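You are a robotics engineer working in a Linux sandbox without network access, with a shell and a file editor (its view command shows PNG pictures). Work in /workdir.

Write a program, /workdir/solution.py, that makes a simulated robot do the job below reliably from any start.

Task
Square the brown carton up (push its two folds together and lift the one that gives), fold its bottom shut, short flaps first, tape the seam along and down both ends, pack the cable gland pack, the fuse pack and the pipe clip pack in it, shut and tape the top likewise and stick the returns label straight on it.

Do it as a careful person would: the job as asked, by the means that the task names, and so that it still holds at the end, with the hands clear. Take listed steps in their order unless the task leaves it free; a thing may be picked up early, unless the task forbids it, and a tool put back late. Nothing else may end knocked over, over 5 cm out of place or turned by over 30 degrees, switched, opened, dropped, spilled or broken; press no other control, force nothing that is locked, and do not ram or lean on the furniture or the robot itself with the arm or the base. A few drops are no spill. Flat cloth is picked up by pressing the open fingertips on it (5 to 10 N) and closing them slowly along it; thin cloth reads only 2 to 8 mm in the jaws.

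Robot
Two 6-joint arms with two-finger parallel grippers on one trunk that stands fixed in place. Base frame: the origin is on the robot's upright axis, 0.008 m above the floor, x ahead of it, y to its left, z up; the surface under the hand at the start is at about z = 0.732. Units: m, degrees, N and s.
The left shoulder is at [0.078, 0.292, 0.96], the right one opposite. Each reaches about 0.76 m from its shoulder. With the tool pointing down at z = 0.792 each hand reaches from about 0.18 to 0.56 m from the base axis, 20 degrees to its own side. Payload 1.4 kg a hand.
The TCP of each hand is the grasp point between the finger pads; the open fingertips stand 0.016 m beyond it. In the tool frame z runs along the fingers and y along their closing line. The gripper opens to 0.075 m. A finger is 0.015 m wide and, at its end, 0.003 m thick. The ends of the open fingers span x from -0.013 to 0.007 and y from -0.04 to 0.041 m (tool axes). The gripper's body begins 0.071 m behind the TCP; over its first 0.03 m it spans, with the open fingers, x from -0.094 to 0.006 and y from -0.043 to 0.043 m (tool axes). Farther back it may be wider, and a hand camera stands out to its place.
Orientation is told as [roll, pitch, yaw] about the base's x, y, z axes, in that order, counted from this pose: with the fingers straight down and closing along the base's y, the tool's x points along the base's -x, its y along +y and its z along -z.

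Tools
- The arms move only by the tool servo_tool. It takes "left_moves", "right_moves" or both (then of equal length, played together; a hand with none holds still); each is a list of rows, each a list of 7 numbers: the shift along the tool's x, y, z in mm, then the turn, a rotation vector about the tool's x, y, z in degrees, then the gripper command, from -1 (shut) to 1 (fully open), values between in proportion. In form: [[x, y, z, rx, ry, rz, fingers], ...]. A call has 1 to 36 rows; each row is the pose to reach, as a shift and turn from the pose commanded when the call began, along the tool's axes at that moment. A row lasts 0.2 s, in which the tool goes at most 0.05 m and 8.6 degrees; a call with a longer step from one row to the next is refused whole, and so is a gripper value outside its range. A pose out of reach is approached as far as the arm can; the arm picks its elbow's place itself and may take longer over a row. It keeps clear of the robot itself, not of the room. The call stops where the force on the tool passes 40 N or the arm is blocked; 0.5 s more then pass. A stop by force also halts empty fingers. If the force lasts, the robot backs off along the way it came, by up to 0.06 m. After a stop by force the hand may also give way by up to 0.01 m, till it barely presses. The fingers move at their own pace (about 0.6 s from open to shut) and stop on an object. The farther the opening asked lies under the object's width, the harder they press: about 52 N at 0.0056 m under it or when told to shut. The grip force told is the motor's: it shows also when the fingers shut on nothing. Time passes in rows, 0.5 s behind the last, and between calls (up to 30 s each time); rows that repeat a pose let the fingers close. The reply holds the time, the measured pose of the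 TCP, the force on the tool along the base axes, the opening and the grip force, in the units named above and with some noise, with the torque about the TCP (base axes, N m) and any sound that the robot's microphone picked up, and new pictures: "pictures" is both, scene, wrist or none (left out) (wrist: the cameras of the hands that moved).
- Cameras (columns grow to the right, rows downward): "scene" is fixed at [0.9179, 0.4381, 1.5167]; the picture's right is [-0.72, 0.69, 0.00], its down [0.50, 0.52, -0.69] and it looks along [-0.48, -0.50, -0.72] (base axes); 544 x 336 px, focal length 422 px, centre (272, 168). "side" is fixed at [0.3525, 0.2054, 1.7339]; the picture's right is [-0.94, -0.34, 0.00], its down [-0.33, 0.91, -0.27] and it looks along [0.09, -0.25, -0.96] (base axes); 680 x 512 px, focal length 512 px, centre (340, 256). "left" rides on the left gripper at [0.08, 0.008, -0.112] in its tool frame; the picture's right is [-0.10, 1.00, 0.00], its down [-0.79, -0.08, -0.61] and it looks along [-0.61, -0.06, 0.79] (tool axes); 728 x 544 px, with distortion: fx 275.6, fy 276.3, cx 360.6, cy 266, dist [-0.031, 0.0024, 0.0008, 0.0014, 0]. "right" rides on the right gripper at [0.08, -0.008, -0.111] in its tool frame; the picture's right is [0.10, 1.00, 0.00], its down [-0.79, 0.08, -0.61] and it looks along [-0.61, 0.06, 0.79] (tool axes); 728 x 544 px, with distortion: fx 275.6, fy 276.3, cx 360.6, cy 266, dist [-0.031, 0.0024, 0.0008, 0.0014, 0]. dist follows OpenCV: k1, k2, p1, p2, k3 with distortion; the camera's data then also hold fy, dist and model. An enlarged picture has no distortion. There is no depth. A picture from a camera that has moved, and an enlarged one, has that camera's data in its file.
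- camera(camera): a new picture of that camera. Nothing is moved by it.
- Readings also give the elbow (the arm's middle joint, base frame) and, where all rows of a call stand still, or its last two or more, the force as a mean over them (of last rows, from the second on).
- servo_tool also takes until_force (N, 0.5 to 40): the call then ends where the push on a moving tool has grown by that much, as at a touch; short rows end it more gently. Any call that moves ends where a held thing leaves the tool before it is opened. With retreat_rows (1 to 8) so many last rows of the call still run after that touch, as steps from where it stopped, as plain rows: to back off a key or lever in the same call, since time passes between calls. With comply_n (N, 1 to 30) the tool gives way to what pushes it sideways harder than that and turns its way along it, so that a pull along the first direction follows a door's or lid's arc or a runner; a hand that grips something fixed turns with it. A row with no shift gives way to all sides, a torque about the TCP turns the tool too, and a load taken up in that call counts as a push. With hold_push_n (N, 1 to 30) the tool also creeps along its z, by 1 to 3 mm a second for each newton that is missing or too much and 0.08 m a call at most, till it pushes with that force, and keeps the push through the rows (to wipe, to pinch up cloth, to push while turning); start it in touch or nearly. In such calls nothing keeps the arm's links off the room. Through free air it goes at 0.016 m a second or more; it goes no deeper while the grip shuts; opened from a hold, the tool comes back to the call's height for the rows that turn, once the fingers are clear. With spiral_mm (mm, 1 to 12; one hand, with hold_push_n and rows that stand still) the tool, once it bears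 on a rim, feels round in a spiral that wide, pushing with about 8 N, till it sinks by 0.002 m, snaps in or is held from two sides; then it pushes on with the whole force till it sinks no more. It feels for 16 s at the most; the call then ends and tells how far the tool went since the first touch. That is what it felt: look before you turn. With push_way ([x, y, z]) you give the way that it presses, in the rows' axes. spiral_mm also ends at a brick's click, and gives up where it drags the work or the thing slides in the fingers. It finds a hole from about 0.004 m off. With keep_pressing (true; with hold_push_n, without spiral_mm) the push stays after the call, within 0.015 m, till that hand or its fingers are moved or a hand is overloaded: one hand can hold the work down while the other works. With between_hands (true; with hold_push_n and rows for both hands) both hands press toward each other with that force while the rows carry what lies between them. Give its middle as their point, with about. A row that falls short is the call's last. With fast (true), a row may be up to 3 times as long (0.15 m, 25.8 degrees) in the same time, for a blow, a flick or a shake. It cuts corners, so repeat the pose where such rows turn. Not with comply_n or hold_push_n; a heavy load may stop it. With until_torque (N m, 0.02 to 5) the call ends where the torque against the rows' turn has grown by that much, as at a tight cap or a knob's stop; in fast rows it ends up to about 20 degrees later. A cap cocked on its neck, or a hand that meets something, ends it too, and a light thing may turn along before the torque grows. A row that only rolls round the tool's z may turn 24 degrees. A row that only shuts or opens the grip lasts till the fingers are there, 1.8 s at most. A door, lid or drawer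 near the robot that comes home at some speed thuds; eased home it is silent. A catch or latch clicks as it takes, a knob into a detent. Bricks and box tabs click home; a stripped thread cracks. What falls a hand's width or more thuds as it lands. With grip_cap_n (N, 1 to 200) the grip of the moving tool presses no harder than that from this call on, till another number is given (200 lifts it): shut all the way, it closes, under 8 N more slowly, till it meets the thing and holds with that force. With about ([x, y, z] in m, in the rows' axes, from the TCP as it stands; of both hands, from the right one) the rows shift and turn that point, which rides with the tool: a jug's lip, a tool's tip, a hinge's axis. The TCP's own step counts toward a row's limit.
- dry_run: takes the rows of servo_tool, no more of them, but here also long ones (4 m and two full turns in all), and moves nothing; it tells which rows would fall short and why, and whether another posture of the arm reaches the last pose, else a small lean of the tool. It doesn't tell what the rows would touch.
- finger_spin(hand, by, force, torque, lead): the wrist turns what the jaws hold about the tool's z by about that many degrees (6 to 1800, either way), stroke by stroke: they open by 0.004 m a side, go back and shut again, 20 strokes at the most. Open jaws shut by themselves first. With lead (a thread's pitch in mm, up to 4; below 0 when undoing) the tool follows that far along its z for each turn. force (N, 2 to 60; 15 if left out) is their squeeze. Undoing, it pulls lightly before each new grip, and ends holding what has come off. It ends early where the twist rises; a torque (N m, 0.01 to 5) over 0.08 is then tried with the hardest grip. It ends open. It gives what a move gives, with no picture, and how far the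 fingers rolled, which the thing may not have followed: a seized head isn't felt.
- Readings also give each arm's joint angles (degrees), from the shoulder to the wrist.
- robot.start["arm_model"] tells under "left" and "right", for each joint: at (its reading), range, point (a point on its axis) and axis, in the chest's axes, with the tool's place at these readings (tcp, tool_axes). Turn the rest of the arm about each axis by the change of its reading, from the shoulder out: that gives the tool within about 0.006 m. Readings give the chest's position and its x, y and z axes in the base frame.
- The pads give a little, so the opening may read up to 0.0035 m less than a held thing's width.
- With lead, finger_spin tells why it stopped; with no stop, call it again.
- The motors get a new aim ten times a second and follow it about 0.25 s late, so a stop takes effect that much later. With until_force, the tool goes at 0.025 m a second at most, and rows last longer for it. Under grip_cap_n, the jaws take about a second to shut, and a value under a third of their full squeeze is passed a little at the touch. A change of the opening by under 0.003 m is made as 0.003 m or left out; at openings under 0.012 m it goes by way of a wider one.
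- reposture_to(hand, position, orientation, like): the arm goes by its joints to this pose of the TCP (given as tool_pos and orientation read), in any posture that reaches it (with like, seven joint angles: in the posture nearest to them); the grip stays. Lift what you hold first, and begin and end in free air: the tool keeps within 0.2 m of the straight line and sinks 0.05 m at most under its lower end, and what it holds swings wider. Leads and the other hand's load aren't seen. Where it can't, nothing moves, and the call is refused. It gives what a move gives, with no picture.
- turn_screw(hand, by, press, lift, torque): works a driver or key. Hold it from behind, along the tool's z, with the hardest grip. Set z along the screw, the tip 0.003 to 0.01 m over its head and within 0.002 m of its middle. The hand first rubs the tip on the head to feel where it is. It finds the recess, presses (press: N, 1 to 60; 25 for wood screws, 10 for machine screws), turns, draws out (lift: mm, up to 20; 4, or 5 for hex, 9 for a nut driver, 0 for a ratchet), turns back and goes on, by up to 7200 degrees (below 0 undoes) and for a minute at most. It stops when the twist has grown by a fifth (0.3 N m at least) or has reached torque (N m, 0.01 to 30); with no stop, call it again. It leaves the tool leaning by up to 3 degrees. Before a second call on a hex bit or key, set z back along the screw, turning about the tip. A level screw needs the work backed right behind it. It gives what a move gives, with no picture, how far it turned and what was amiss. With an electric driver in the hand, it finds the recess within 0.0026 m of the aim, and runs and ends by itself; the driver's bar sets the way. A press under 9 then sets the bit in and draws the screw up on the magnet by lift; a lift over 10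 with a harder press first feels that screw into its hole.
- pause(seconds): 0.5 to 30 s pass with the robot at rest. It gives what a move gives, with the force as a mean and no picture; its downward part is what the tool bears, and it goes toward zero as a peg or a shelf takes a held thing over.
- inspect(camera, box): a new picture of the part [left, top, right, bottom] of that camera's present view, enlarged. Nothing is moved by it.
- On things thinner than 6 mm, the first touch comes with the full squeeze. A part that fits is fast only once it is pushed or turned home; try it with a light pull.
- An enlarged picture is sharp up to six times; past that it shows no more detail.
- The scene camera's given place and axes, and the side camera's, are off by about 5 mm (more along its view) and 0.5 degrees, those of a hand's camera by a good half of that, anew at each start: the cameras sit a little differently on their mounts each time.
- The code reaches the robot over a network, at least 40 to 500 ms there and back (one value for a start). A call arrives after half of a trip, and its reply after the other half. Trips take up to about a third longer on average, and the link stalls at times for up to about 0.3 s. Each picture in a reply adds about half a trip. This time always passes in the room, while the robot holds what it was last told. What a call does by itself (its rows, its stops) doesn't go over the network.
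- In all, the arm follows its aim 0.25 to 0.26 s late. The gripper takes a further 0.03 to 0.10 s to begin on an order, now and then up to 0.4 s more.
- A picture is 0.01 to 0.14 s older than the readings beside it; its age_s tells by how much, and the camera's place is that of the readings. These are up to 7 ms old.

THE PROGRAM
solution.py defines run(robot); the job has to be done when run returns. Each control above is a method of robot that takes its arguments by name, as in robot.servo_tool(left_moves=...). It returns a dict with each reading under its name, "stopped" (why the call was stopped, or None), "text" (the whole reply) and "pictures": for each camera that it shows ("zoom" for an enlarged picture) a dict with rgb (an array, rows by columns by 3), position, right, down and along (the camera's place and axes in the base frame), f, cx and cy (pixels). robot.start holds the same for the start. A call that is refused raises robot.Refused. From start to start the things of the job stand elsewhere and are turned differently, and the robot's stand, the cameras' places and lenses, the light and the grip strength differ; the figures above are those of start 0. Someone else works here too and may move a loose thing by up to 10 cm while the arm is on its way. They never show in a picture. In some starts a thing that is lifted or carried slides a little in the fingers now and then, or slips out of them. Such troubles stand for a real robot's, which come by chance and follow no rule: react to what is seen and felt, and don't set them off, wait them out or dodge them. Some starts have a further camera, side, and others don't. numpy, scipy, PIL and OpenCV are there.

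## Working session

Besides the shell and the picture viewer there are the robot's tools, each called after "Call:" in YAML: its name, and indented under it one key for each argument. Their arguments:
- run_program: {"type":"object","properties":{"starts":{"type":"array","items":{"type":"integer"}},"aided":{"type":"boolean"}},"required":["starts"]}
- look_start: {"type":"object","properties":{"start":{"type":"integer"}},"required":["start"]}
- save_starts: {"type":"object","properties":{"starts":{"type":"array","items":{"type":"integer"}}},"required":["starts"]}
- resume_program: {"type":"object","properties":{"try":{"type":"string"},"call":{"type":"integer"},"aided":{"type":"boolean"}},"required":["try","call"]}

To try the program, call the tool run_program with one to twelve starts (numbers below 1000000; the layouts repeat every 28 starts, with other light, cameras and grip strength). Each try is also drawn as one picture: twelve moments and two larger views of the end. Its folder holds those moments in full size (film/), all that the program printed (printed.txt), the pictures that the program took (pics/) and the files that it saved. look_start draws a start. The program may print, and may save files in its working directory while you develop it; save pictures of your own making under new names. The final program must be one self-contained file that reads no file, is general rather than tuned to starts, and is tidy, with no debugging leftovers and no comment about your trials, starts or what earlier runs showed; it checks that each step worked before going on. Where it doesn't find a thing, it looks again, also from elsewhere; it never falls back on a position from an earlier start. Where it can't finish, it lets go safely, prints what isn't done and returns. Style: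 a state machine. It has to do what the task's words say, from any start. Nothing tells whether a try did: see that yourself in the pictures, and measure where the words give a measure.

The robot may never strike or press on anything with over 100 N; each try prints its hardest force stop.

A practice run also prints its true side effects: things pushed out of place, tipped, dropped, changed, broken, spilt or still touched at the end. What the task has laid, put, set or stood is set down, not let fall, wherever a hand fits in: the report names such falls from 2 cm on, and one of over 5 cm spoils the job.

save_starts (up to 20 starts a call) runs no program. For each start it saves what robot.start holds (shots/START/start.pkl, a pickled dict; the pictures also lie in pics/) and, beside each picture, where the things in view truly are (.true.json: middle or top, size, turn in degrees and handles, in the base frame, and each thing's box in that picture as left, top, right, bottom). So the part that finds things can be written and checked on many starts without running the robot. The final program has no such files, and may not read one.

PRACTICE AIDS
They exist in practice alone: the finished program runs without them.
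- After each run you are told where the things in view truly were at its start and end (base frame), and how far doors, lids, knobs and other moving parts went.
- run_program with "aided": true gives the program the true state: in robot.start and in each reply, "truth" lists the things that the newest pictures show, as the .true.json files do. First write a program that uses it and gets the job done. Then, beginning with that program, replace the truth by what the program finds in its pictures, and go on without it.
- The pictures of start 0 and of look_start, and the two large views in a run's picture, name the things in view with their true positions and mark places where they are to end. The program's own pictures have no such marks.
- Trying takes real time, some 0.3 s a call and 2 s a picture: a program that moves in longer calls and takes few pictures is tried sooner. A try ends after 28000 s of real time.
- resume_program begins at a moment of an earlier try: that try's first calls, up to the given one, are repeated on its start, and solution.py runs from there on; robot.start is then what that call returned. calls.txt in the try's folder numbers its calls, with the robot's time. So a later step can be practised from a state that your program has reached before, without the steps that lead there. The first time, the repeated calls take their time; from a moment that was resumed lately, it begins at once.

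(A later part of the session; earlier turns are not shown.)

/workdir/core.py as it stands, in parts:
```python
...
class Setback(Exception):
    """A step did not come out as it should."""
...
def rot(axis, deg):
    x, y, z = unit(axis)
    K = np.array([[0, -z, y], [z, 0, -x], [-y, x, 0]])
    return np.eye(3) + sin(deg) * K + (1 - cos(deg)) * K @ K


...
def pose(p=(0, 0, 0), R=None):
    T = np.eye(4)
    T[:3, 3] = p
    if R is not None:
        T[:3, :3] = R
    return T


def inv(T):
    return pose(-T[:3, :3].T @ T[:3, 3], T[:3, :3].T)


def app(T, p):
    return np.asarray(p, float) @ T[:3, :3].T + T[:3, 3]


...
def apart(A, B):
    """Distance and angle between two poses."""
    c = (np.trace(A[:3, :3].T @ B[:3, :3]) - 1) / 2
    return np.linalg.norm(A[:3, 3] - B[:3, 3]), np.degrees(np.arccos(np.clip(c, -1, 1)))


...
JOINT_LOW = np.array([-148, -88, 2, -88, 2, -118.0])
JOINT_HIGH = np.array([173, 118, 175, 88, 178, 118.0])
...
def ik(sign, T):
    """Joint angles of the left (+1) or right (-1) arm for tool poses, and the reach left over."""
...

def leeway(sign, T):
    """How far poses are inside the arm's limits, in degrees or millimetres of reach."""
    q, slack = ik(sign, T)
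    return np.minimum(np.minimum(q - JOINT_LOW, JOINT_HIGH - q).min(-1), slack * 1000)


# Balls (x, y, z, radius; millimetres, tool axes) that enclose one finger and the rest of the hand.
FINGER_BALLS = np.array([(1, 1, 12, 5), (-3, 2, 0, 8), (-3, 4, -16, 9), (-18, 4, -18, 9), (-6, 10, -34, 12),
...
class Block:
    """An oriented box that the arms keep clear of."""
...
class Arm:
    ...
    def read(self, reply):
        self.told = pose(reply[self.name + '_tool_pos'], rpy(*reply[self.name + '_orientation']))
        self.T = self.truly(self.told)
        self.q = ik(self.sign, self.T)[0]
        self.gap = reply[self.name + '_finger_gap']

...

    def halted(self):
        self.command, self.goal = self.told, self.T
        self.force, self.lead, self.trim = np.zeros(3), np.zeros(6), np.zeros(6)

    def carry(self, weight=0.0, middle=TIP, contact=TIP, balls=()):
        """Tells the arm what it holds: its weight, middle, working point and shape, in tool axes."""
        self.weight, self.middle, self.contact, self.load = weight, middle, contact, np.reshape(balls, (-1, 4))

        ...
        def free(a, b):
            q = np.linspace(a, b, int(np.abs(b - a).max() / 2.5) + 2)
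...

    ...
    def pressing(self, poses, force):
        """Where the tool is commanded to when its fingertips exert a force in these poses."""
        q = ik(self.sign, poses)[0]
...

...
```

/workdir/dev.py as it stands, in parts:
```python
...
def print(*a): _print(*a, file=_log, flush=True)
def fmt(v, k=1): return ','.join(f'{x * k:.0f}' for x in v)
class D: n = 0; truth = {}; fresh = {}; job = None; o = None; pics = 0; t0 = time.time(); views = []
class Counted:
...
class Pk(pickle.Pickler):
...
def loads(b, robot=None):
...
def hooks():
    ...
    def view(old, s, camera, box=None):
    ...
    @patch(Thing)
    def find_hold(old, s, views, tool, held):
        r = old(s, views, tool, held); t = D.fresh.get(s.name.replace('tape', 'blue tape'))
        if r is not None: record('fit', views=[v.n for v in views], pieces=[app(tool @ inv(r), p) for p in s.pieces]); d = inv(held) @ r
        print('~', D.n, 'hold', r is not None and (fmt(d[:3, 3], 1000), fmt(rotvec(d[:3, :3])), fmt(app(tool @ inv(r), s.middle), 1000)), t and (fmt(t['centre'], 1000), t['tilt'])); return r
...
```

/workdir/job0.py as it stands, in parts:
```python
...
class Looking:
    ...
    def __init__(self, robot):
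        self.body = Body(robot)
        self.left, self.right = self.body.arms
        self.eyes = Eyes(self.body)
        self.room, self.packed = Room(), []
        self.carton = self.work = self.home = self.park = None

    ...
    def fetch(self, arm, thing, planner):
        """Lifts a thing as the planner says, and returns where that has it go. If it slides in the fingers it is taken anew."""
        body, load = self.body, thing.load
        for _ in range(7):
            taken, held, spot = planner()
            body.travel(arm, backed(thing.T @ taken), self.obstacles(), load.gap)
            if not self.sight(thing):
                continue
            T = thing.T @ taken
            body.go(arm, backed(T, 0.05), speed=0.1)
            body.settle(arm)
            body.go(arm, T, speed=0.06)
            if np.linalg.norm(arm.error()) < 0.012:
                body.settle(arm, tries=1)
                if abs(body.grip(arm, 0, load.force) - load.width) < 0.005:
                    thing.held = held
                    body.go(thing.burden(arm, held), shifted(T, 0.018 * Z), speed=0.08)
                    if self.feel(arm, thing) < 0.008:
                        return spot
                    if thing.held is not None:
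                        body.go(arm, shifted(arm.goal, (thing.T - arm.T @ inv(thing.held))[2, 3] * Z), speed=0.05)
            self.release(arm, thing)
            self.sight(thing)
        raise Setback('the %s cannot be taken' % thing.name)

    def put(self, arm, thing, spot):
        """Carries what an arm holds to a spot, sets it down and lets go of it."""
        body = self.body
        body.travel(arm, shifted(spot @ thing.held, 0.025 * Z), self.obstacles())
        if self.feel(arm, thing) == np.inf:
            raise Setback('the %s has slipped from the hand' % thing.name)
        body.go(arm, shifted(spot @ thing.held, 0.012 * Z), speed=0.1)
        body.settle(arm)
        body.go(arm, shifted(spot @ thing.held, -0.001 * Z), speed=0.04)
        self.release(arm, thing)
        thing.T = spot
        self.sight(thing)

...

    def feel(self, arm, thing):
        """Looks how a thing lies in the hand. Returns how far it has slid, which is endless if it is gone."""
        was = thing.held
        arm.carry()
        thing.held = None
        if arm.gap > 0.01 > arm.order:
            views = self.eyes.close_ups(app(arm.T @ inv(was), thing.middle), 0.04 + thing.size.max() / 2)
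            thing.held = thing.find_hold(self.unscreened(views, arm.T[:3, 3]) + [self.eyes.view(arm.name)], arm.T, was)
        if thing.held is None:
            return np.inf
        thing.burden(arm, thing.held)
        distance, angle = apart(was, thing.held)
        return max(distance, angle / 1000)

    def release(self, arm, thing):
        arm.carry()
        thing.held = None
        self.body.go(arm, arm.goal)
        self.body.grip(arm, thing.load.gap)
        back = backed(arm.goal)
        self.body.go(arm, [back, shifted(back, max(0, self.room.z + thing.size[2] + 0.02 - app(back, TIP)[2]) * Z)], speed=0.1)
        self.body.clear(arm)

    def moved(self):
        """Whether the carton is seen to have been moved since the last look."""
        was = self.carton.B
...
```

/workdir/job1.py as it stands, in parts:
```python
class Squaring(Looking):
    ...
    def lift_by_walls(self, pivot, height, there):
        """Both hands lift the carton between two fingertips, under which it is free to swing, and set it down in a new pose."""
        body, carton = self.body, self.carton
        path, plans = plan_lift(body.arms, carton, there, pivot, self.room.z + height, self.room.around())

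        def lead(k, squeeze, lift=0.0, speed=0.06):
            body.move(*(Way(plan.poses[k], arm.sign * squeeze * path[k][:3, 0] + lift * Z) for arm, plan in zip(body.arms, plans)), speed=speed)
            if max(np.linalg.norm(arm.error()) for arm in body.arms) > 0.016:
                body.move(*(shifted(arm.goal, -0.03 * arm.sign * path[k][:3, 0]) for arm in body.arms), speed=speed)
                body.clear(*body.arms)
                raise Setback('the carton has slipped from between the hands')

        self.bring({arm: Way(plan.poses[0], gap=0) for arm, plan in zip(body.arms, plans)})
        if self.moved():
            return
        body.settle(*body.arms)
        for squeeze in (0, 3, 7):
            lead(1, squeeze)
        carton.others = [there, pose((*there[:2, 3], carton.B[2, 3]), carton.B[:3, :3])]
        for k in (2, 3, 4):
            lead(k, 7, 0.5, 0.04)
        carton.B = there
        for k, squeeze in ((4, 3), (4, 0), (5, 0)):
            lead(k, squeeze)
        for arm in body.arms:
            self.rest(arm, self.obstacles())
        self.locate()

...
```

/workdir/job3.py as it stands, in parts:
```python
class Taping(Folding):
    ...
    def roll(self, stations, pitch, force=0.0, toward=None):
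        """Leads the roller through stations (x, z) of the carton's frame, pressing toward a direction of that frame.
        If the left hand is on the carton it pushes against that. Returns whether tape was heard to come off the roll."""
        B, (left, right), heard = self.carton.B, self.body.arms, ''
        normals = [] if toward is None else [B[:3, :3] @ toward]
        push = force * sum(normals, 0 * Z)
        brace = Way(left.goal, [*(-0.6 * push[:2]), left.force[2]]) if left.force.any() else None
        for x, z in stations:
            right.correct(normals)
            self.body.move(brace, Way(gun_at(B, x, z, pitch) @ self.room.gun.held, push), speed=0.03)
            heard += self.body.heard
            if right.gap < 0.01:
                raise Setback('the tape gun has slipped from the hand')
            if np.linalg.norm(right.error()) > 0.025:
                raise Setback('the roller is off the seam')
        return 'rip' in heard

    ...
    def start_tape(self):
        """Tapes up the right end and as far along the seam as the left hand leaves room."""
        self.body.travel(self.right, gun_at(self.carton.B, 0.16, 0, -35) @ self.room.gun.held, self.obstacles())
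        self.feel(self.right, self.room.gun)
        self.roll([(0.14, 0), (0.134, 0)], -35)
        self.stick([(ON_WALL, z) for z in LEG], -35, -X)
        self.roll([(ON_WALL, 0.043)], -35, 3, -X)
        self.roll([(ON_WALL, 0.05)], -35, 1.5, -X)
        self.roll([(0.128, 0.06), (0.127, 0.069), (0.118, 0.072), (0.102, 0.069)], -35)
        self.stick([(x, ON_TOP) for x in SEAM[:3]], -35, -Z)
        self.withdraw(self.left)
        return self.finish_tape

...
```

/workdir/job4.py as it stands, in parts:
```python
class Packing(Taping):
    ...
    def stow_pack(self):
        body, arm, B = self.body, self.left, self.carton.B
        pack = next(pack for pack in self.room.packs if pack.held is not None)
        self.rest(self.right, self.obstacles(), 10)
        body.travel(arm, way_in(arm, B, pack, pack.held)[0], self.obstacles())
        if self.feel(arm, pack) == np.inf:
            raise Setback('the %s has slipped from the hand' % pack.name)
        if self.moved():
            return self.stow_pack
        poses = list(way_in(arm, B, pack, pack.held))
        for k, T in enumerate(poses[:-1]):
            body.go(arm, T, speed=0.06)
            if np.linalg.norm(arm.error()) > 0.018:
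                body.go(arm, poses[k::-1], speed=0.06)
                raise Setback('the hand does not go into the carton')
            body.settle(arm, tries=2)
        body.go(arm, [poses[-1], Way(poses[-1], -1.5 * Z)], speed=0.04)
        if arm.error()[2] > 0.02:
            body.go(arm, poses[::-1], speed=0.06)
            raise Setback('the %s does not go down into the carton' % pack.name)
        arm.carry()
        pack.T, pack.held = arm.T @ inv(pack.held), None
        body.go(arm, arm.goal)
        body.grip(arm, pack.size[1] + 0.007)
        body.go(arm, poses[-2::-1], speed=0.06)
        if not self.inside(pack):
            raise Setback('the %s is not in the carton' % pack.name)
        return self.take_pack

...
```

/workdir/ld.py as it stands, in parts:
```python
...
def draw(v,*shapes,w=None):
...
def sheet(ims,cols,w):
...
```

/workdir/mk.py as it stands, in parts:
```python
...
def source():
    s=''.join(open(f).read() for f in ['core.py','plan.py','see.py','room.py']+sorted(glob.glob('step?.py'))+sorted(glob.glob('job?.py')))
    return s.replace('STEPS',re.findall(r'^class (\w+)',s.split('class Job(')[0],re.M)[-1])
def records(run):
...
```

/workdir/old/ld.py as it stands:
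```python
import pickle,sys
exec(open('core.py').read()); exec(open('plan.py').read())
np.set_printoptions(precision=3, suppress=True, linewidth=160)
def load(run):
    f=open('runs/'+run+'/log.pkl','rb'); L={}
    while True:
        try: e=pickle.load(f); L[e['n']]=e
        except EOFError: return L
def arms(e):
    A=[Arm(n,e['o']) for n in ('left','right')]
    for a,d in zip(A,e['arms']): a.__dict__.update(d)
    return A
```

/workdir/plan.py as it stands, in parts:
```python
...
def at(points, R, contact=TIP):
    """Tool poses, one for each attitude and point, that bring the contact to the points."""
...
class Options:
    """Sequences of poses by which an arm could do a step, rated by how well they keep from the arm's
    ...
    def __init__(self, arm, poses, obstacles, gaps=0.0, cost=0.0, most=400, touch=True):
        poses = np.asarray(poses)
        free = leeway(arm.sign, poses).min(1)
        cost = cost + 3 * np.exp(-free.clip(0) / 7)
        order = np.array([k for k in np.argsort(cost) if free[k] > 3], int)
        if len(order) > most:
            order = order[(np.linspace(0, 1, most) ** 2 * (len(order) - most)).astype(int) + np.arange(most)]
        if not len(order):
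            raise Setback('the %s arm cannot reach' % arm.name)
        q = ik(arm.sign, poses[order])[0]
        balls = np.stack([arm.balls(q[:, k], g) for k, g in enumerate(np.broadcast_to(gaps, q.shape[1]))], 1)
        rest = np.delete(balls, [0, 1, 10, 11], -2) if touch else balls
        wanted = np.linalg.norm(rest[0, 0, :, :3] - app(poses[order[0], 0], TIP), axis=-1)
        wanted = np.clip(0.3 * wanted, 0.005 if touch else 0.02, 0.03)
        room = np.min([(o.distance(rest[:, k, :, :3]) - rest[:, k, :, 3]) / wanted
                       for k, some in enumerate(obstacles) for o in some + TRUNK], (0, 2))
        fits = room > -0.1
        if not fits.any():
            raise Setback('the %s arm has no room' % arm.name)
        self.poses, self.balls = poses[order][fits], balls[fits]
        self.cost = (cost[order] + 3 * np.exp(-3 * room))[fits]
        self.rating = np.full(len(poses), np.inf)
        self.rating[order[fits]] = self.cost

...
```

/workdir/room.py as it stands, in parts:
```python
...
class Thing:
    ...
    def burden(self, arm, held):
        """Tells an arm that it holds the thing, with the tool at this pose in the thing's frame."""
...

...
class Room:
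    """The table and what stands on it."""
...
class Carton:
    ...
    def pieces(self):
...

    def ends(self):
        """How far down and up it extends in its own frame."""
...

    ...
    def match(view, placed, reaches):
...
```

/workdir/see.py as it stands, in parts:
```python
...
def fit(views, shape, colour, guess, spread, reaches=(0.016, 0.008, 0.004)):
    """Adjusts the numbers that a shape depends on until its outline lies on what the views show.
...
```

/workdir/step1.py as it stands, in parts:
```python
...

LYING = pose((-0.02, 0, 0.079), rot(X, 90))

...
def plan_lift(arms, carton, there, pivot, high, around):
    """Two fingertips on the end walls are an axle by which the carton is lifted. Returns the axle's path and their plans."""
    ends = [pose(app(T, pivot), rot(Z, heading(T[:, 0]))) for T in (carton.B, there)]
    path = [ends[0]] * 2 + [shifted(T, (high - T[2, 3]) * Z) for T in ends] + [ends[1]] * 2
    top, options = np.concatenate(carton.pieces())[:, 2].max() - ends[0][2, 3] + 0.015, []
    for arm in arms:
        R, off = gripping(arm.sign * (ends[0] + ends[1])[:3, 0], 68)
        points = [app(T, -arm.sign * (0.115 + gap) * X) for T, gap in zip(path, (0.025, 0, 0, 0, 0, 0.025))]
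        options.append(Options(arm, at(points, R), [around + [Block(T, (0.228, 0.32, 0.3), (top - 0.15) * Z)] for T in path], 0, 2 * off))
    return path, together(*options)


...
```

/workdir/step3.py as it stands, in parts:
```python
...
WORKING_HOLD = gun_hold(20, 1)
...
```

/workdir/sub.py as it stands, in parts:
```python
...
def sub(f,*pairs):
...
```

```bash
cd /workdir && grep -h "hold" runs/09[1-4]_*/log.txt | grep '^~' | awk '{print $4,$5,$NF}' | tr -d "(')" | sort | uniq -c | sort -rn | awk '{printf "%sx %s %s t%s | ",$1,$2,$3,$4}' | cut -c1-3000; ls runs | tail -22 | tr '\n' ' '; nproc; free -g | head -2
```

```text
18x 0,0,0, 0,0,0, t1 | 7x 0,0,0, 0,0,0, t0 | 5x -0,0,-0, 0,0,0, t1 | 3x 1,0,4, 0,0,0, t91 | 3x 1,0,3, 0,0,0, t91 | 3x 0,0,0, 0,0,0, t2 | 3x 0,0,-1, 0,0,0, t1 | 3x 0,0,-0, 0,0,0, t91 | 3x 0,0,-0, 0,0,0, t1 | 3x -1,0,-3, 0,0,0, t1 | 2x 2,0,-2, 0,0,0, t1 | 2x 1,0,4, 0,0,0, t90 | 2x 0,0,3, 0,0,0, t91 | 2x 0,0,1, 0,0,0, t94 | 2x 0,0,1, 0,0,0, t93 | 2x 0,0,1, 0,0,0, t91 | 2x 0,0,-1, 0,0,0, t91 | 2x 0,0,-0, 0,0,0, t2 | 2x -1,0,3, 0,0,0, t1 | 2x -1,0,2, 0,0,0, t1 | 2x -1,0,1, 0,0,0, t1 | 2x -1,0,0, 0,0,0, t2 | 2x -1,0,-5, 0,0,0, t0 | 2x -1,0,-4, 0,0,0, t0 | 2x -1,0,-1, 0,0,0, t1 | 2x -0,0,3, 0,0,0, t91 | 2x -0,0,3, 0,0,0, t1 | 2x -0,0,1, 0,0,0, t1 | 2x -0,0,-3, 0,0,0, t0 | 2x -0,0,-1, 0,0,0, t91 | 2x -0,0,-0, 0,0,0, t0 | 1x False 674,-382,775, t1 | 1x False 516,-489,786, t1 | 1x 8,0,8, 0,6,0, t8 | 1x 7,0,-4, 0,0,0, t0 | 1x 5,-0,-6, 0,0,0, t1 | 1x 3,0,-2, 0,0,0, t1 | 1x 2,0,5, 0,0,0, t91 | 1x 2,0,4, 0,0,0, t91 | 1x 2,0,4, 0,0,0, t90 | 1x 2,0,3, 0,0,0, t92 | 1x 2,0,3, 0,0,0, t91 | 1x 2,0,-7, 0,0,0, t1 | 1x 2,0,-4, 0,0,0, t1 | 1x 2,0,-4, 0,0,0, t0 | 1x 15,0,-25, 0,0,0, t0 | 1x 12,0,-28, 0,0,0, t0 | 1x 1,0,6, 0,0,0, t90 | 1x 1,0,5, 0,0,0, t91 | 1x 1,0,5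, 0,0,0, t90 | 1x 1,0,4, 0,3,0, t94 | 1x 1,0,4, 0,2,0, t91 | 1x 1,0,2, 0,0,0, t1 | 1x 1,0,0, 0,0,0, t94 | 1x 1,0,0, 0,0,0, t4 | 1x 1,0,0, 0,0,0, t0 | 1x 1,0,-3, 0,0,0, t94 | 1x 1,0,-3, 0,0,0, t3 | 1x 1,0,-2, 0,0,0, t1 | 1x 1,0,-12, 0,0,0, t4 | 1x 1,0,-1, 0,0,0, t91 | 1x 1,0,-0, 0,0,0, t91 | 1x 0,0,5, 0,0,0, t91 | 1x 0,0,5, 0,0,0, t1 | 1x 0,0,4, 0,0,0, t91 | 1x 0,0,2, 0,0,0, t91 | 1x 0,0,1, 0,0,0, t1 | 1x 0,0,0, 0,0,0, t91 | 1x 0,0,0, 0,0,0, t90 | 1x 0,0,0, 0,0,0, t8 | 1x 0,0,0, 0,0,0, t3 | 1x 0,0,-6, 0,0,0, t1 | 1x 0,0,-3, 0,0,0, t3 | 1x 0,0,-3, 0,0,0, t2 | 1x 0,0,-12, 0,0,0, t4 | 1x 0,0,-1, 0,0,0, t90 | 1x 0,0,-1, 0,0,0, t2 | 1x 0,0,-1, 0,0,0, t0 | 1x 0,0,-0, 0,0,0, t94 | 1x 0,0,-0, 0,0,0, t90 | 1x 0,0,-0, 0,0,0, t3 | 1x 0,-0,0, 0,0,0, t32 | 1x -7,0,-11, 0,0,0, t2 | 1x -6,0,7, 0,13,0, t2 | 1x -6,0,-8, 0,0,0, t2 | 1x -5,0,-8, 0,0,0, t2 | 1x -5,0,-7, 0,0,0, t1 | 1x -4,0,-6, 0,0,0, t2 | 1x -4,0,-6, 0,0,0, t1 | 1x -4,0,-1, 0,0,0, t0 | 1x -3,0,0, 0,1,0, t2 | 1x -3,0,0, 0,0,0, t91 | 1x -3,0,-8, 0,0,0, t3 | 1x -3,0,-7, 0,-8,0, t1 | 1x -3,0,-6, 0,0,0, t2 | 1x -3,0,-3, 0,0,0, t1 | 1x -3,0,-1, 0,0,0, t0 | 1x -3,0,-0, 0,0,0, t12 | 1x -2,0,2, 0,0,0, t91 | 1x -2,0,2, 0,0,0, t1 | 1x -2,0,-8, 0,-0,0, t4 | 1x -2,0,-6, 0,0,0, t2 | 1x -2,0,-6, 0,0,0, t1 | 1x -2,0,-5, 0,0,0, t1 | 1x -2,0,-3, 0,0,0, t2 | 1x -2,0,-3, 0,0,0, t0 | 1x -2,0,-10, 0,0,0, t3 | 1x -2,0,-1, 0,0,0, t1 | 1x -2,0,-0, 0,0,0, t1 | 1x -1,0,3, 0,0,0, t2 | 1x -1,0,2, 0,0,0, t94 | 1x -1,0,0, 0,0,0, t93 | 1x -1,0,0, 0,0,0, t26 | 1x -1,0,0, 0,0,0, t0 | 1x -1,0,-9, 0,-1,0, t4 | 1x -1,0,-7, 0,0,0, t1 | 1x -1,0,-5, 0,0,0, t1 | 1x -1,0,-4, 0,0,0, t1 | 1x -1,0,-3, 0,0,0, t32 | 1x -1,0,-2, 0,0,0, t2 | 1x -1,0,-2, 0,0,0, t1 | 1x -1,0,-1, 0,0,0, t93 | 1x -1,0,-0, 0,0,0, t4 | 1x -1,0,-0, 0,0,0, t3 | 1x -1,0,-0, 0,0,0, t24 | 1x -0,0,1,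 0,3,0, t94 | 1x -0,0,1, 0,0,0, t90 | 1x 
091_start34 091_start36 091_start47 091_start49 092_start47 093_start34 093_start36 093_start47 093_start53 094_start56 094_start57 094_start58 094_start59 094_start60 094_start61 094_start62 094_start64 099_start64 100_start64 101_start64 102_start64 103_start64 2
               total        used        free      shared  buff/cache   available
Mem:               3           0           2           0           0           3
```

```bash
cd /workdir && cat > t.py <<'E'
exec(open('ld.py').read())
import os
gun=Room().gun
for run in sorted(os.listdir('runs')):
    if not re.match(r'09[1-4]',run): continue
    R=list(mk.records(run)); V={n:b for k,n,b in R if k=='view'}
    for k,n,b in R:
        if k!='fit': continue
        e=loads(b)
        if len(e['views'])!=1 or len(e['pieces'])!=2: continue
        ve=loads(V[e['views'][0]])
        if ve['camera']!='right': continue
        arm=ve['arms'][1]
        if not 0.01<arm.gap<0.03: continue
        v=ve['view']; held=WORKING_HOLD
        def hold(x): return held @ pose(x[:3], rot(Y, x[3]) @ rot(Z, x[4]))
        sh=lambda x:[app(arm.T@inv(hold(x)),p) for p in gun.pieces]
        a=max((fit([v],sh,'blue',(al,0,o,0,0),(0.02,0.004,0.02,0.01,3),(0.016,0.008,0.004,0.002)) for al,o in ((0,0),(0,-.02))),key=lambda f:f[1])
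        c=max((fit([v],sh,'blue',(al,0,o,s,0),(0.02,0.004,0.02,10,3),(0.016,0.008,0.004,0.002)) for al,o,s in ((0,0,0),(0,-.02,0),(0,0,15),(0,0,-15))),key=lambda f:f[1])
        t=ve['truth'].get('blue tape gun',{}).get('tilt') if 'blue tape gun' in ve['fresh'] else None
        tl=np.degrees(np.arccos((arm.T@inv(held))[2,2]))
        if abs(c[0][3])>3.5 or t is not None and abs(t-tl)>3.5: print(run[:3],run[9:],n,'fixed %.2f'%a[1],fmt(a[0][:3],1000),'free %.2f'%c[1],fmt(c[0][:3],1000),'%.0f'%c[0][3],'true tilt',t,'nominal %.0f'%tl)
E
time python3 t.py
```

```text
091 34 79 fixed 0.16 -12,0,-1 free 0.14 14,5,-57 -2 true tilt 1 nominal 60
091 36 64 fixed 0.16 -9,5,13 free 0.33 -67,2,-7 -38 true tilt 1 nominal 50
091 36 66 fixed 0.23 -28,6,40 free 0.23 -45,4,23 -15 true tilt 0 nominal 50
091 36 130 fixed 0.82 0,2,-1 free 0.94 1,2,4 4 true tilt 91 nominal 90
091 36 132 fixed 0.82 1,2,-1 free 0.97 1,2,4 4 true tilt 91 nominal 90
091 36 136 fixed 0.76 1,2,-0 free 0.97 1,2,4 4 true tilt 91 nominal 90
091 36 175 fixed 0.81 -4,3,-8 free 0.92 -3,2,-5 3 true tilt 94 nominal 90
091 36 177 fixed 0.78 -3,3,-9 free 0.91 -3,2,-6 3 true tilt 94 nominal 90
091 36 210 fixed 0.83 -1,3,-6 free 0.97 -1,2,-2 4 true tilt 93 nominal 90
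091 36 215 fixed 0.81 -1,2,-6 free 0.97 -1,2,-3 3 true tilt 94 nominal 90
091 36 217 fixed 0.78 -1,3,-6 free 0.94 -1,2,-2 3 true tilt 94 nominal 90
091 47 62 fixed 0.11 -2,-0,-18 free 0.28 -1,1,5 15 true tilt 1 nominal 49
091 47 64 fixed 0.21 -2,-1,-23 free 0.37 -17,0,48 17 true tilt 8 nominal 58
091 47 81 fixed 0.81 0,0,2 free 0.94 1,-0,7 4 true tilt 90 nominal 90
091 47 83 fixed 0.81 0,1,3 free 0.97 1,0,7 4 true tilt 90 nominal 90
091 47 85 fixed 0.91 -5,-1,-3 free 0.91 -4,1,6 6 true tilt 2 nominal 0
091 47 87 fixed 0.85 -7,1,-5 free 0.94 -5,1,1 6 true tilt 94 nominal 90
091 47 89 fixed 0.82 -6,1,-6 free 0.97 -5,0,1 6 true tilt 94 nominal 90
091 47 91 fixed 0.88 -6,0,-7 free 0.97 -6,1,-8 -1 true tilt 4 nominal 0
091 47 114 fixed 0.81 -1,1,2 free 0.97 0,0,7 4 true tilt 90 nominal 90
091 47 118 fixed 0.81 0,1,1 free 0.94 1,-0,6 4 true tilt 90 nominal 90
091 47 120 fixed 0.78 0,1,2 free 0.97 1,0,6 4 true tilt 90 nominal 90
091 47 167 fixed 0.88 0,1,-8 free 0.94 -0,-1,-6 1 true tilt 4 nominal 0
091 47 169 fixed 0.86 -0,1,-8 free 0.94 -1,0,-7 1 true tilt 4 nominal 0
091 47 190 fixed 0.78 -1,1,3 free 0.97 -0,1,8 4 true tilt 91 nominal 90
091 47 192 fixed 0.81 -0,1,2 free 0.97 0,1,7 4 true tilt 91 nominal 90
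091 47 202 fixed 0.91 -8,0,-3 free 0.90 -6,2,4 5 true tilt 2 nominal 1
091 49 64 fixed 0.30 -13,4,17 free 0.43 -35,1,-6 -27 true tilt 1 nominal 29
091 49 66 fixed 0.20 -16,2,18 free 0.43 -38,2,-6 -24 true tilt 0 nominal 30
092 47 62 fixed 0.13 -8,6,33 free 0.22 5,2,2 16 true tilt 1 nominal 49
092 47 64 fixed 0.13 -5,3,32 free 0.23 -25,1,17 -25 true tilt 1 nominal 50
092 47 83 fixed 0.81 0,1,2 free 0.97 1,0,7 4 true tilt 91 nominal 90
092 47 85 fixed 0.81 0,1,2 free 0.94 1,0,7 4 true tilt 91 nominal 90
092 47 93 fixed 0.91 -6,0,-4 free 1.00 -5,0,0 6 true tilt 94 nominal 90
092 47 95 fixed 0.88 -6,0,-6 free 0.97 -5,0,0 6 true tilt 94 nominal 90
092 47 123 fixed 0.78 1,1,-1 free 1.00 1,0,4 4 true tilt 91 nominal 90
092 47 133 fixed 0.78 0,1,-1 free 0.97 1,0,4 4 true tilt 91 nominal 90
092 47 177 fixed 0.78 0,1,1 free 0.97 1,0,7 4 true tilt 91 nominal 90
092 47 179 fixed 0.78 0,1,1 free 0.97 1,0,6 4 true tilt 91 nominal 90
092 47 183 fixed 0.78 -0,1,1 free 0.94 0,0,6 4 true tilt 91 nominal 90
092 47 185 fixed 0.75 0,1,1 free 0.97 1,1,6 4 true tilt 91 nominal 90
092 47 187 fixed 0.83 3,1,-10 free 0.94 2,0,-6 3 true tilt 4 nominal 0
092 47 189 fixed 0.81 3,1,-10 free 0.97 3,-0,-7 2 true tilt 4 nominal 0
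092 47 220 fixed 0.90 -9,-1,-3 free 0.90 -7,1,7 7 true tilt 1 nominal 1
093 34 116 fixed 0.17 9,7,-56 free 0.18 14,7,-53 -12 true tilt 1 nominal 60
093 34 118 fixed 0.18 8,6,-59 free 0.15 15,6,-56 -13 true tilt 0 nominal 60
093 34 237 fixed 0.75 0,2,0 free 0.94 1,2,5 4 true tilt 91 nominal 90
093 36 130 fixed 0.18 -13,3,-20 free 0.37 -64,2,-18 -47 true tilt 1 nominal 49
093 36 132 fixed 0.19 -7,7,-8 free 0.23 -19,4,9 -11 true tilt 8 nominal 51
093 47 118 fixed 0.10 -4,-1,21 free 0.17 -22,3,23 -14 true tilt 1 nominal 50
093 47 120 fixed 0.13 -6,5,26 free 0.21 10,0,3 13 true tilt 1 nominal 50
093 47 618 fixed 0.11 -4,-0,-16 free 0.37 -21,1,34 18 true tilt 1 nominal 50
093 47 620 fixed 0.11 -3,-1,-17 free 0.27 -15,-0,40 17 true tilt 0 nominal 50
093 53 156 fixed 0.27 -27,2,32 free 0.40 -55,1,-6 -34 true tilt 1 nominal 40
093 53 158 fixed 0.27 -27,2,32 free 0.40 -50,2,-6 -35 true tilt 1 nominal 39
094 56 146 fixed 0.33 -17,4,15 free 0.43 -33,3,-3 -21 true tilt 1 nominal 29
094 56 148 fixed 0.33 -17,4,15 free 0.40 -36,4,-2 -19 true tilt 1 nominal 30
094 56 336 fixed 0.69 -10,2,-5 free 0.91 -11,3,-6 -5 true tilt 2 nominal 0
094 58 172 fixed 0.33 -24,2,21 free 0.47 -41,1,-13 -34 true tilt 0 nominal 30
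094 58 174 fixed 0.40 -25,4,17 free 0.47 -44,1,-11 -30 true tilt 1 nominal 30
094 58 301 fixed 0.63 1,3,1 free 1.00 1,2,8 5 true tilt 91 nominal 90
094 60 153 fixed 0.27 -25,2,18 free 0.50 -43,1,-9 -28 true tilt 1 nominal 29
094 60 155 fixed 0.33 -25,1,19 free 0.43 -43,1,-7 -27 true tilt 0 nominal 30
094 64 126 fixed 0.27 -29,2,37 free 0.43 -74,2,-27 -50 true tilt 2 nominal 50
094 64 128 fixed 0.27 -28,2,38 free 0.43 -73,3,-26 -50 true tilt 0 nominal 50
094 64 321 fixed 0.78 -1,3,0 free 0.89 -0,3,5 4 true tilt 91 nominal 90
real	0m29.914s
user	0m29.840s
sys	0m0.204s
```

```bash
cd /workdir && cat > t.py <<'E'
exec(open('ld.py').read())
gun=Room().gun; ims=[]
for run,n in (('094_start58',301),('094_start64',321),('094_start56',336),('091_start36',175)):
    ve=[loads(b) for k,m,b in mk.records(run) if k=='view' and m==n][0]
    arm=ve['arms'][1]; v=ve['view']
    im=draw(v,[app(arm.T@inv(WORKING_HOLD),p) for p in gun.pieces]); ims.append(cv2.resize(im[130:400,200:560],None,fx=2,fy=2))
sheet(ims,2,560)
E
python3 t.py
```

```text
(no output)
```

View /workdir/v/m.png

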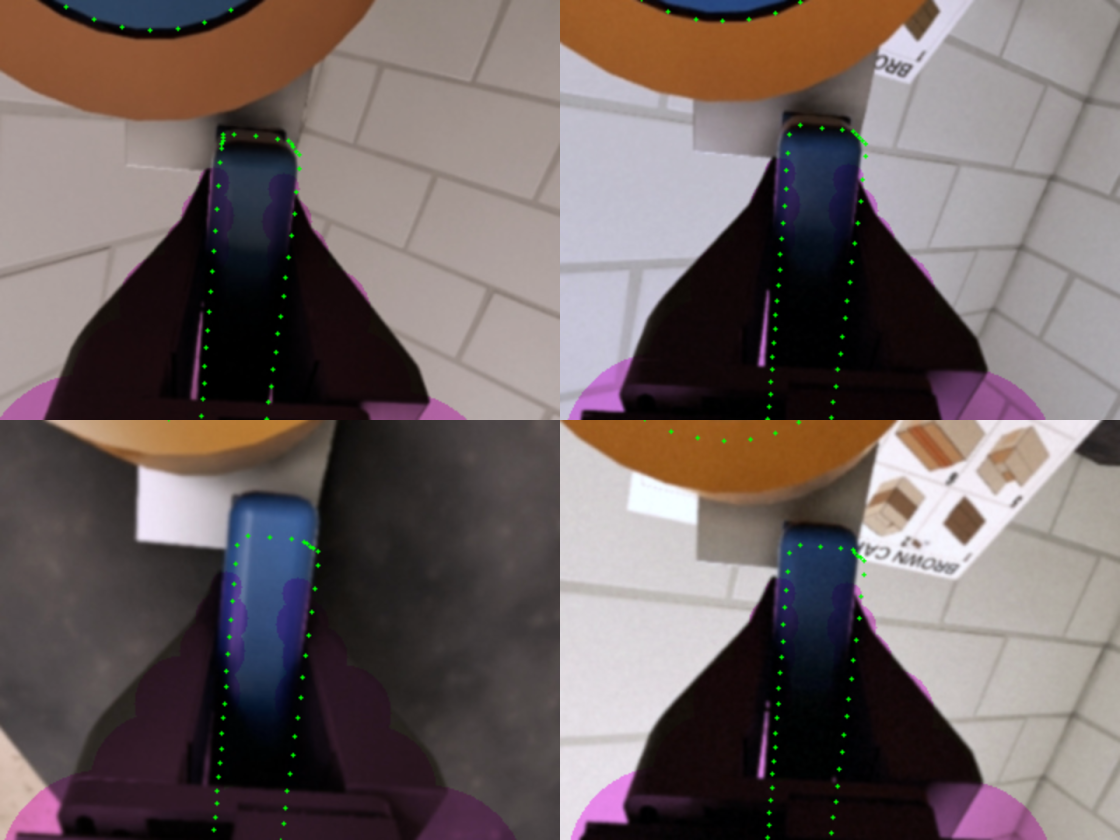

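```bash
cd /workdir && cat sub.py && cat drystub.py && cat > t.py <<'E'
from sub import *
put('room.py','''    def find_hold(self, view, tool, held):
        """Between the jaws the thing can have slid. Returns the tool's pose in its frame, or None if it is not made out.
        Nothing can be told while the hand hides its main piece."""
        def shape(x):
            return [app(tool @ inv(held @ pose(x[:3], rot(Z, x[3]))), piece) for piece in self.pieces]

        if app(inv(held), self.pieces[0].mean(0))[0] < -0.05:
            return held
        x, share = max((fit([view], shape, self.colour, (along, 0, out, 0), (0.02, 0.004, 0.02, 3), (0.016, 0.008, 0.004, 0.003))
                        for along, out in ((0, 0), (0.02, 0), (-0.02, 0), (0, -0.02))), key=lambda found: found[1])
        return held @ pose(x[:3] * [1, 0, 1]) if share > 0.5 else None
''')
put('job0.py','''    def feel(self, arm, thing):
        """Looks how a thing lies in the hand. Returns whether it is seen to lie much as it did."""
        was = thing.held
        if not self.holds(arm, thing):
            return False
        held = thing.find_hold(self.eyes.view(arm.name), arm.T, was)
        if held is None:
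            return False
        thing.held = held
        thing.burden(arm, held)
        return apart(was, held)[0] < 0.008

    def holds(self, arm, thing):
        """Whether the jaws still have a thing between them."""
        if not arm.gap > 0.01 > arm.order:
            arm.carry()
            thing.held = None
        return thing.held is not None

    def check_hold(self, arm, thing):
        self.feel(arm, thing)
        if thing.held is None:
            self.lost = thing
            raise Setback('the %s has slipped from the hand' % thing.name)
''')
sub('job0.py',"if self.feel(arm, thing) < 0.008:","if self.feel(arm, thing):",
"""        if self.feel(arm, thing) == np.inf:
            raise Setback('the %s has slipped from the hand' % thing.name)
""","        self.check_hold(arm, thing)\n",
"self.home = self.park = None","self.home = self.park = self.lost = None")
sub('job4.py',"""        if self.feel(arm, pack) == np.inf:
            raise Setback('the %s has slipped from the hand' % pack.name)
""","        self.check_hold(arm, pack)\n")
sub('job3.py',"self.feel(self.right, self.room.gun)","self.check_hold(self.right, self.room.gun)",
"""            if right.gap < 0.01:
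                raise Setback('the tape gun has slipped from the hand')
""","""            if right.gap < 0.01:
                self.check_hold(right, self.room.gun)
""")
sub('dev.py',"def find_hold(old, s, views, tool, held):\n        r = old(s, views, tool, held);","def find_hold(old, s, view, tool, held):\n        r = old(s, view, tool, held); views = [view];")
E
python3 t.py; grep -n "SETBACK\|SOUND" runs/089*/log.txt runs/091*/log.txt | cut -c1-170
```

```text
import re
def sub(f,*pairs):
    s=open(f).read()
    for a,b in zip(pairs[::2],pairs[1::2]):
        assert s.count(a)>=1,(f,a); s=s.replace(a,b)
    open(f,'w').write(s)
def put(f,code):
    """replace (or append) the functions/methods given in code"""
    s=open(f).read(); ind=re.match(r'\n*( *)',code).group(1)
    for part in re.split(r'\n+(?=%s(?:def|class) )'%ind,code.strip('\n')):
        head=re.match(r' *(?:def|class) \w+',part).group()
        m=re.search(r'^%s\b.*?(?=\n+ {0,%d}\S|\n*\Z)'%(re.escape(head),len(ind)),s,re.M|re.S)
        s=s[:m.start()]+part+s[m.end():] if m else s.rstrip('\n')+('\n\n' if ind else '\n\n\n')+part+'\n'
    open(f,'w').write(s)
@patch(Looking)
def put_aside(old,s,pack,c): OUT.append('aside'+pack.name[0]+'2'*bool(s.carton)); return old(s,pack,c)
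@patch(Looking)
def slide(old,s,arms,*a): OUT.append('slide%d'%len(arms)); return old(s,arms,*a)

class _V:
    def read(s,c,p): return np.ones(p.shape[:-1]),np.ones(p.shape[:-1],bool)
Eyes.view=lambda *a,**k:_V()

@patch(Squaring)
def lift_by_flap(old,s):
    p=plan_stand(s.left,stand_path(s.carton,s.work),90,s.room.around()); OUT.append('st%d:%.1f'%(s.carton.lower==SHUT,p.cost)); return old(s)

if os.environ.get('J'):
    @patch(Squaring)
    def stand(old,s):
        if s.carton.B[2,2]>0.5:
            r=np.random.default_rng(int(1e4*s.room.flat.T[0,3])+len(OUT)); a=r.integers(8)*45; t=r.choice([-8,0,8]); d=float(os.environ['J'])
            s.carton.B=shifted(s.carton.B,d*rot(Z,a)@X)@pose(R=rot(Z,t)); OUT.clear(); OUT.append('(%s y%.0f)'%(fmt(s.carton.B[:2,3],1000),heading(s.carton.B[:,0])))
        return old(s)
runs/089_start47/log.txt:88:!SETBACK 548 the right arm met something on its way ['start_tape:1967', 'travel:435']
runs/091_start34/log.txt:50:!SETBACK 81 the tape gun has slipped from the hand ['arrange:2241', 'turn_gun:1905', 'put:1670']
runs/091_start49/log.txt:72:!SOUND 96 ['thud']
runs/091_start49/log.txt:74:!SETBACK 97 the right arm met something on its way ['arrange:2252', 'travel:435']
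```

```bash
cd /workdir && sed -n '78,92p' runs/089_start47/log.txt | cut -c1-150; echo; sed -n '58,80p' runs/091_start49/log.txt | cut -c1-150; ls runs/091_start49 runs/089_start47; ls runs/091_start49/film | tr '\n' ' '
```

```text
  539 cover l 367,-74,870 e -4,3,-4 F 1,-1,-6 g 60 # wall 88 bbf=90 btf=61 fbf=90 ftf=62 lbf=90 ltf=89 rtf=89 @430,-138,792 y-47 t90 
  540 cover l 367,-74,863 e -5,4,-5 F 1,-1,-7 g 53 # wall 88 bbf=90 btf=70 fbf=90 ftf=70 lbf=90 ltf=89 rtf=89 @430,-138,792 y-48 t90 
  541 cover l 367,-74,855 e -5,3,-6 F 1,-1,-8 g 48 # wall 88 bbf=90 btf=78 fbf=90 ftf=78 lbf=90 ltf=89 rtf=89 @430,-138,792 y-48 t90 
  542 cover l 366,-74,847 e -6,4,-6 F 1,-1,-9 g 44 # wall 88 bbf=90 btf=86 fbf=90 ftf=86 lbf=90 ltf=90 rtf=90 @430,-138,792 y-48 t90 
  543 cover l 366,-74,843 e -6,4,-4 F 1,-1,-12 g 44 # wall 88 bbf=90 btf=90 fbf=90 ftf=90 lbf=90 ltf=90 rtf=90 @430,-138,792 y-48 t90 
  544 cover l 361,-70,833 e -11,8,-14 F 0,0,-24 g 44 # wall 88 bbf=90 btf=90 fbf=90 ftf=90 lbf=90 ltf=90 rtf=90 @430,-138,792 y-48 t90 
~ 546 carton True 2 share 0.98 424,-137,791 y-47.3 c92 90,90,90,90 # wall 88 bbf=90 btf=90 fbf=90 ftf=90 lbf=90 ltf=90 rtf=90 @430,-138,792 y-48 t90
= 546 start_tape 191s wall 88 bbf=90 btf=90 fbf=90 ftf=90 lbf=90 ltf=90 rtf=90 @430,-138,792 y-48 t90
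!STOP 547 stopped in row 21 (right hand): the held thing left the tool; the commanded pose is now the measured one
  548 travel r 502,-339,795 e 0,0,0 F -1,0,-3 g 0 # wall 88 bbf=90 btf=90 fbf=90 ftf=90 lbf=90 ltf=90 rbf=90 rtf=90 @432,-140,792 y-47 t90 
!SETBACK 548 the right arm met something on its way ['start_tape:1967', 'travel:435']
= end 548 202s wall 88 bbf=90 btf=90 fbf=90 ftf=90 lbf=90 ltf=90 rbf=90 rtf=90 @432,-140,792 y-47 t90

  86 travel r 555,-243,796 e 3,-0,2 F 1,0,-2 g 22 # wall 2  @423,-75,744 y-69 t0 
~ 87 hold ('0,0,3', '0,0,0', '569,-266,947') ('567,-273,944', 91)
@ up -1,-0 0 g22.0 F50
~ 89 hold ('-0,0,-1', '0,0,0', '569,-266,946') ('566,-273,942', 91)
@ w -1,0 0 g22.0 F50
  90 travel r 577,-429,789 e -0,3,4 F -0,-1,-0 g 22 # wall 2  @423,-75,744 y-69 t0 
~ 91 hold ('-0,0,-3', '0,0,0', '446,-504,786') ('444,-510,784', 0)
@ down -2,3 0 g22.0 F50
  92 travel r 555,-243,794 e 2,-0,1 F 0,-0,-0 g 22 # wall 2  @423,-75,744 y-69 t0 
~ 93 hold ('-0,0,3', '0,0,0', '569,-265,945') ('566,-273,941', 91)
@ up -2,0 0 g22.0 F50
~ 95 hold ('0,0,-1', '0,0,0', '569,-265,944') ('566,-273,941', 91)
@ w -1,1 0 g22.0 F50
!STOP 96 stopped in row 30 (right hand): the held thing left the tool; the commanded pose is now the measured one
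!SOUND 96 ['thud']
  97 travel r 575,-361,964 e 0,0,0 F -0,0,-3 g 0 # wall 2  @423,-75,744 y-69 t0 
!SETBACK 97 the right arm met something on its way ['arrange:2252', 'travel:435']
= end 97 239s wall 2  @423,-75,744 y-69 t0
runs/089_start47:
calls.txt
film
film.png
log.pkl
log.txt
pics
printed.txt
solution.py

runs/091_start49:
calls.txt
film
film.png
log.pkl
log.txt
pics
printed.txt
solution.py
00_0s.png 01_6s.png 02_19s.png 03_38s.png 04_49s.png 05_69s.png 06_81s.png 07_114s.png 08_128s.png 09_151s.png 10_190s.png 11_215s.png 
```

```bash
cd /workdir && cat > t.py <<'E'
from sub import *
import glob
sub('core.py','''def leeway(sign, T):
    """How far poses are inside the arm's limits, in degrees or millimetres of reach."""
    q, slack = ik(sign, T)
    return np.minimum(np.minimum(q - JOINT_LOW, JOINT_HIGH - q).min(-1), slack * 1000)


''','','''    def halted(self):''','''    def leeway(self, T):
        """How far poses are inside the arm's limits, in degrees or millimetres of reach."""
        q, slack = ik(self.sign, T)
        return np.minimum(np.minimum(q - self.offset - JOINT_LOW, JOINT_HIGH + self.offset - q).min(-1), slack * 1000)

    def halted(self):''')
for f in ['plan.py']+glob.glob('step?.py')+glob.glob('job?.py'):
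    s=open(f).read(); open(f,'w').write(s.replace('leeway(arm.sign, ','arm.leeway('))
sub('dev.py','class D:','''def leeway(sign, T):
    q, slack = ik(sign, T); return np.minimum(np.minimum(q - JOINT_LOW, JOINT_HIGH - q).min(-1), slack * 1000)
class D:''')
sub('step1.py','''        options.append(Options(arm, at(points, R), [around + [Block(T, (0.228, 0.32, 0.3), (top - 0.15) * Z)] for T in path], 0, 2 * off))
''','''        free = arm.leeway(arm.pressing(at(points[1:-1], R), arm.sign * SQUEEZE * ends[0][:3, 0])).min(1)
        options.append(Options(arm, at(points, R), [around + [Block(T, (0.228, 0.32, 0.3), (top - 0.15) * Z)] for T in path], 0,
                               2 * off + 3 * np.exp(-free.clip(-20) / 3)))
''','LYING = pose((-0.02, 0, 0.079), rot(X, 90))','LYING, SQUEEZE = pose((-0.02, 0, 0.079), rot(X, 90)), 7')
sub('job1.py','(0, 3, 7)','(0, 3, SQUEEZE)','lead(k, 7,','lead(k, SQUEEZE,')
E
python3 t.py; grep -n "leeway(" core.py plan.py step?.py job?.py | cut -c1-110; ./lg 093_47 638 680 eg | cut -c1-1500; cat > t.py <<'E'
exec(open('ld.py').read())
V=[(n,loads(b)) for k,n,b in mk.records('093_start47') if k=='view' and n>=640]
print([(n,e['camera']) for n,e in V])
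sheet([e['view'].rgb.clip(0,255).astype('u1')[...,::-1] for n,e in V],4,380)
E
python3 t.py
```

```text
core.py:239:    def leeway(self, T):
plan.py:26:        free = arm.leeway(poses).min(1)
step1.py:15:    return poses[np.minimum(arm.leeway(poses), 2).argmax()]
step1.py:167:        free = arm.leeway(arm.pressing(at(points[1:-1], R), arm.sign * SQUEEZE * ends[0][:3, 0]))
step3.py:37:    cost = rate_holds(arm, spots @ WORKING_HOLD, around, GUN.gap, cost + np.exp((20 - arm.leeway(s
642 take_label l0,0,-1 g20 w88 bt90 fb90 ft90 lb90 lt90 rt90 @432,-142,792 y-47 t90 | 643 l0,-2,1 g20 | 644 settle l0,-1,0 g20 | 645 grip l4,-1,10 g0 | 646 take_label l0,-1,-0 g0 bb90 rb90 | ~ 654 carton 0.9272237196765498 4 share 0.93 426,-141,791 y-46.8 c92 90,90,90,90 fb90 lb90 | 655 l-2,0,-4 g0 | 656 settle l1,-1,1 g0 | 657 take_label l1,-1,3 g0 rb90 | = 657 press_label 1225s wall 88 bbf=90 btf=90 fbf=90 ftf=90 lbf=90 ltf=90 rbf=90 rtf=90 @432,-142,792 y-47 t90 | 659 press_label r0,-2,-1 g0 | 660 r-3,1,-3 g0 | 661 r-1,-1,-1 g0 | 662 r-1,-1,-2 g0 | 663 grip l1,-1,3 g12 | 664 press_label l-1,0,-3 g12 | 665 withdraw l-1,0,-2 g12 bb90 | 667 press_label r-2,1,-1 g0 | 668 r0,-1,-1 g0 lb90 | 669 r-1,-1,-2 g0 | 670 withdraw r-3,-1,-4 g0 | ~ 675 carton 0.8236130867709816 4 share 0.82 426,-141,791 y-47.0 c92 90,90,90,90 rb90 | = end 675 1287s wall 88 bbf=90 btf=90 ftf=90 lbf=90 ltf=90 rbf=90 rtf=90 @432,-142,792 y-47 t90
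[(640, 'left'), (641, 'right'), (647, 'scene'), (648, 'side'), (649, 'left'), (651, 'scene'), (652, 'side'), (653, 'left'), (654, 'right'), (672, 'scene'), (673, 'side'), (674, 'left'), (675, 'right')]
```

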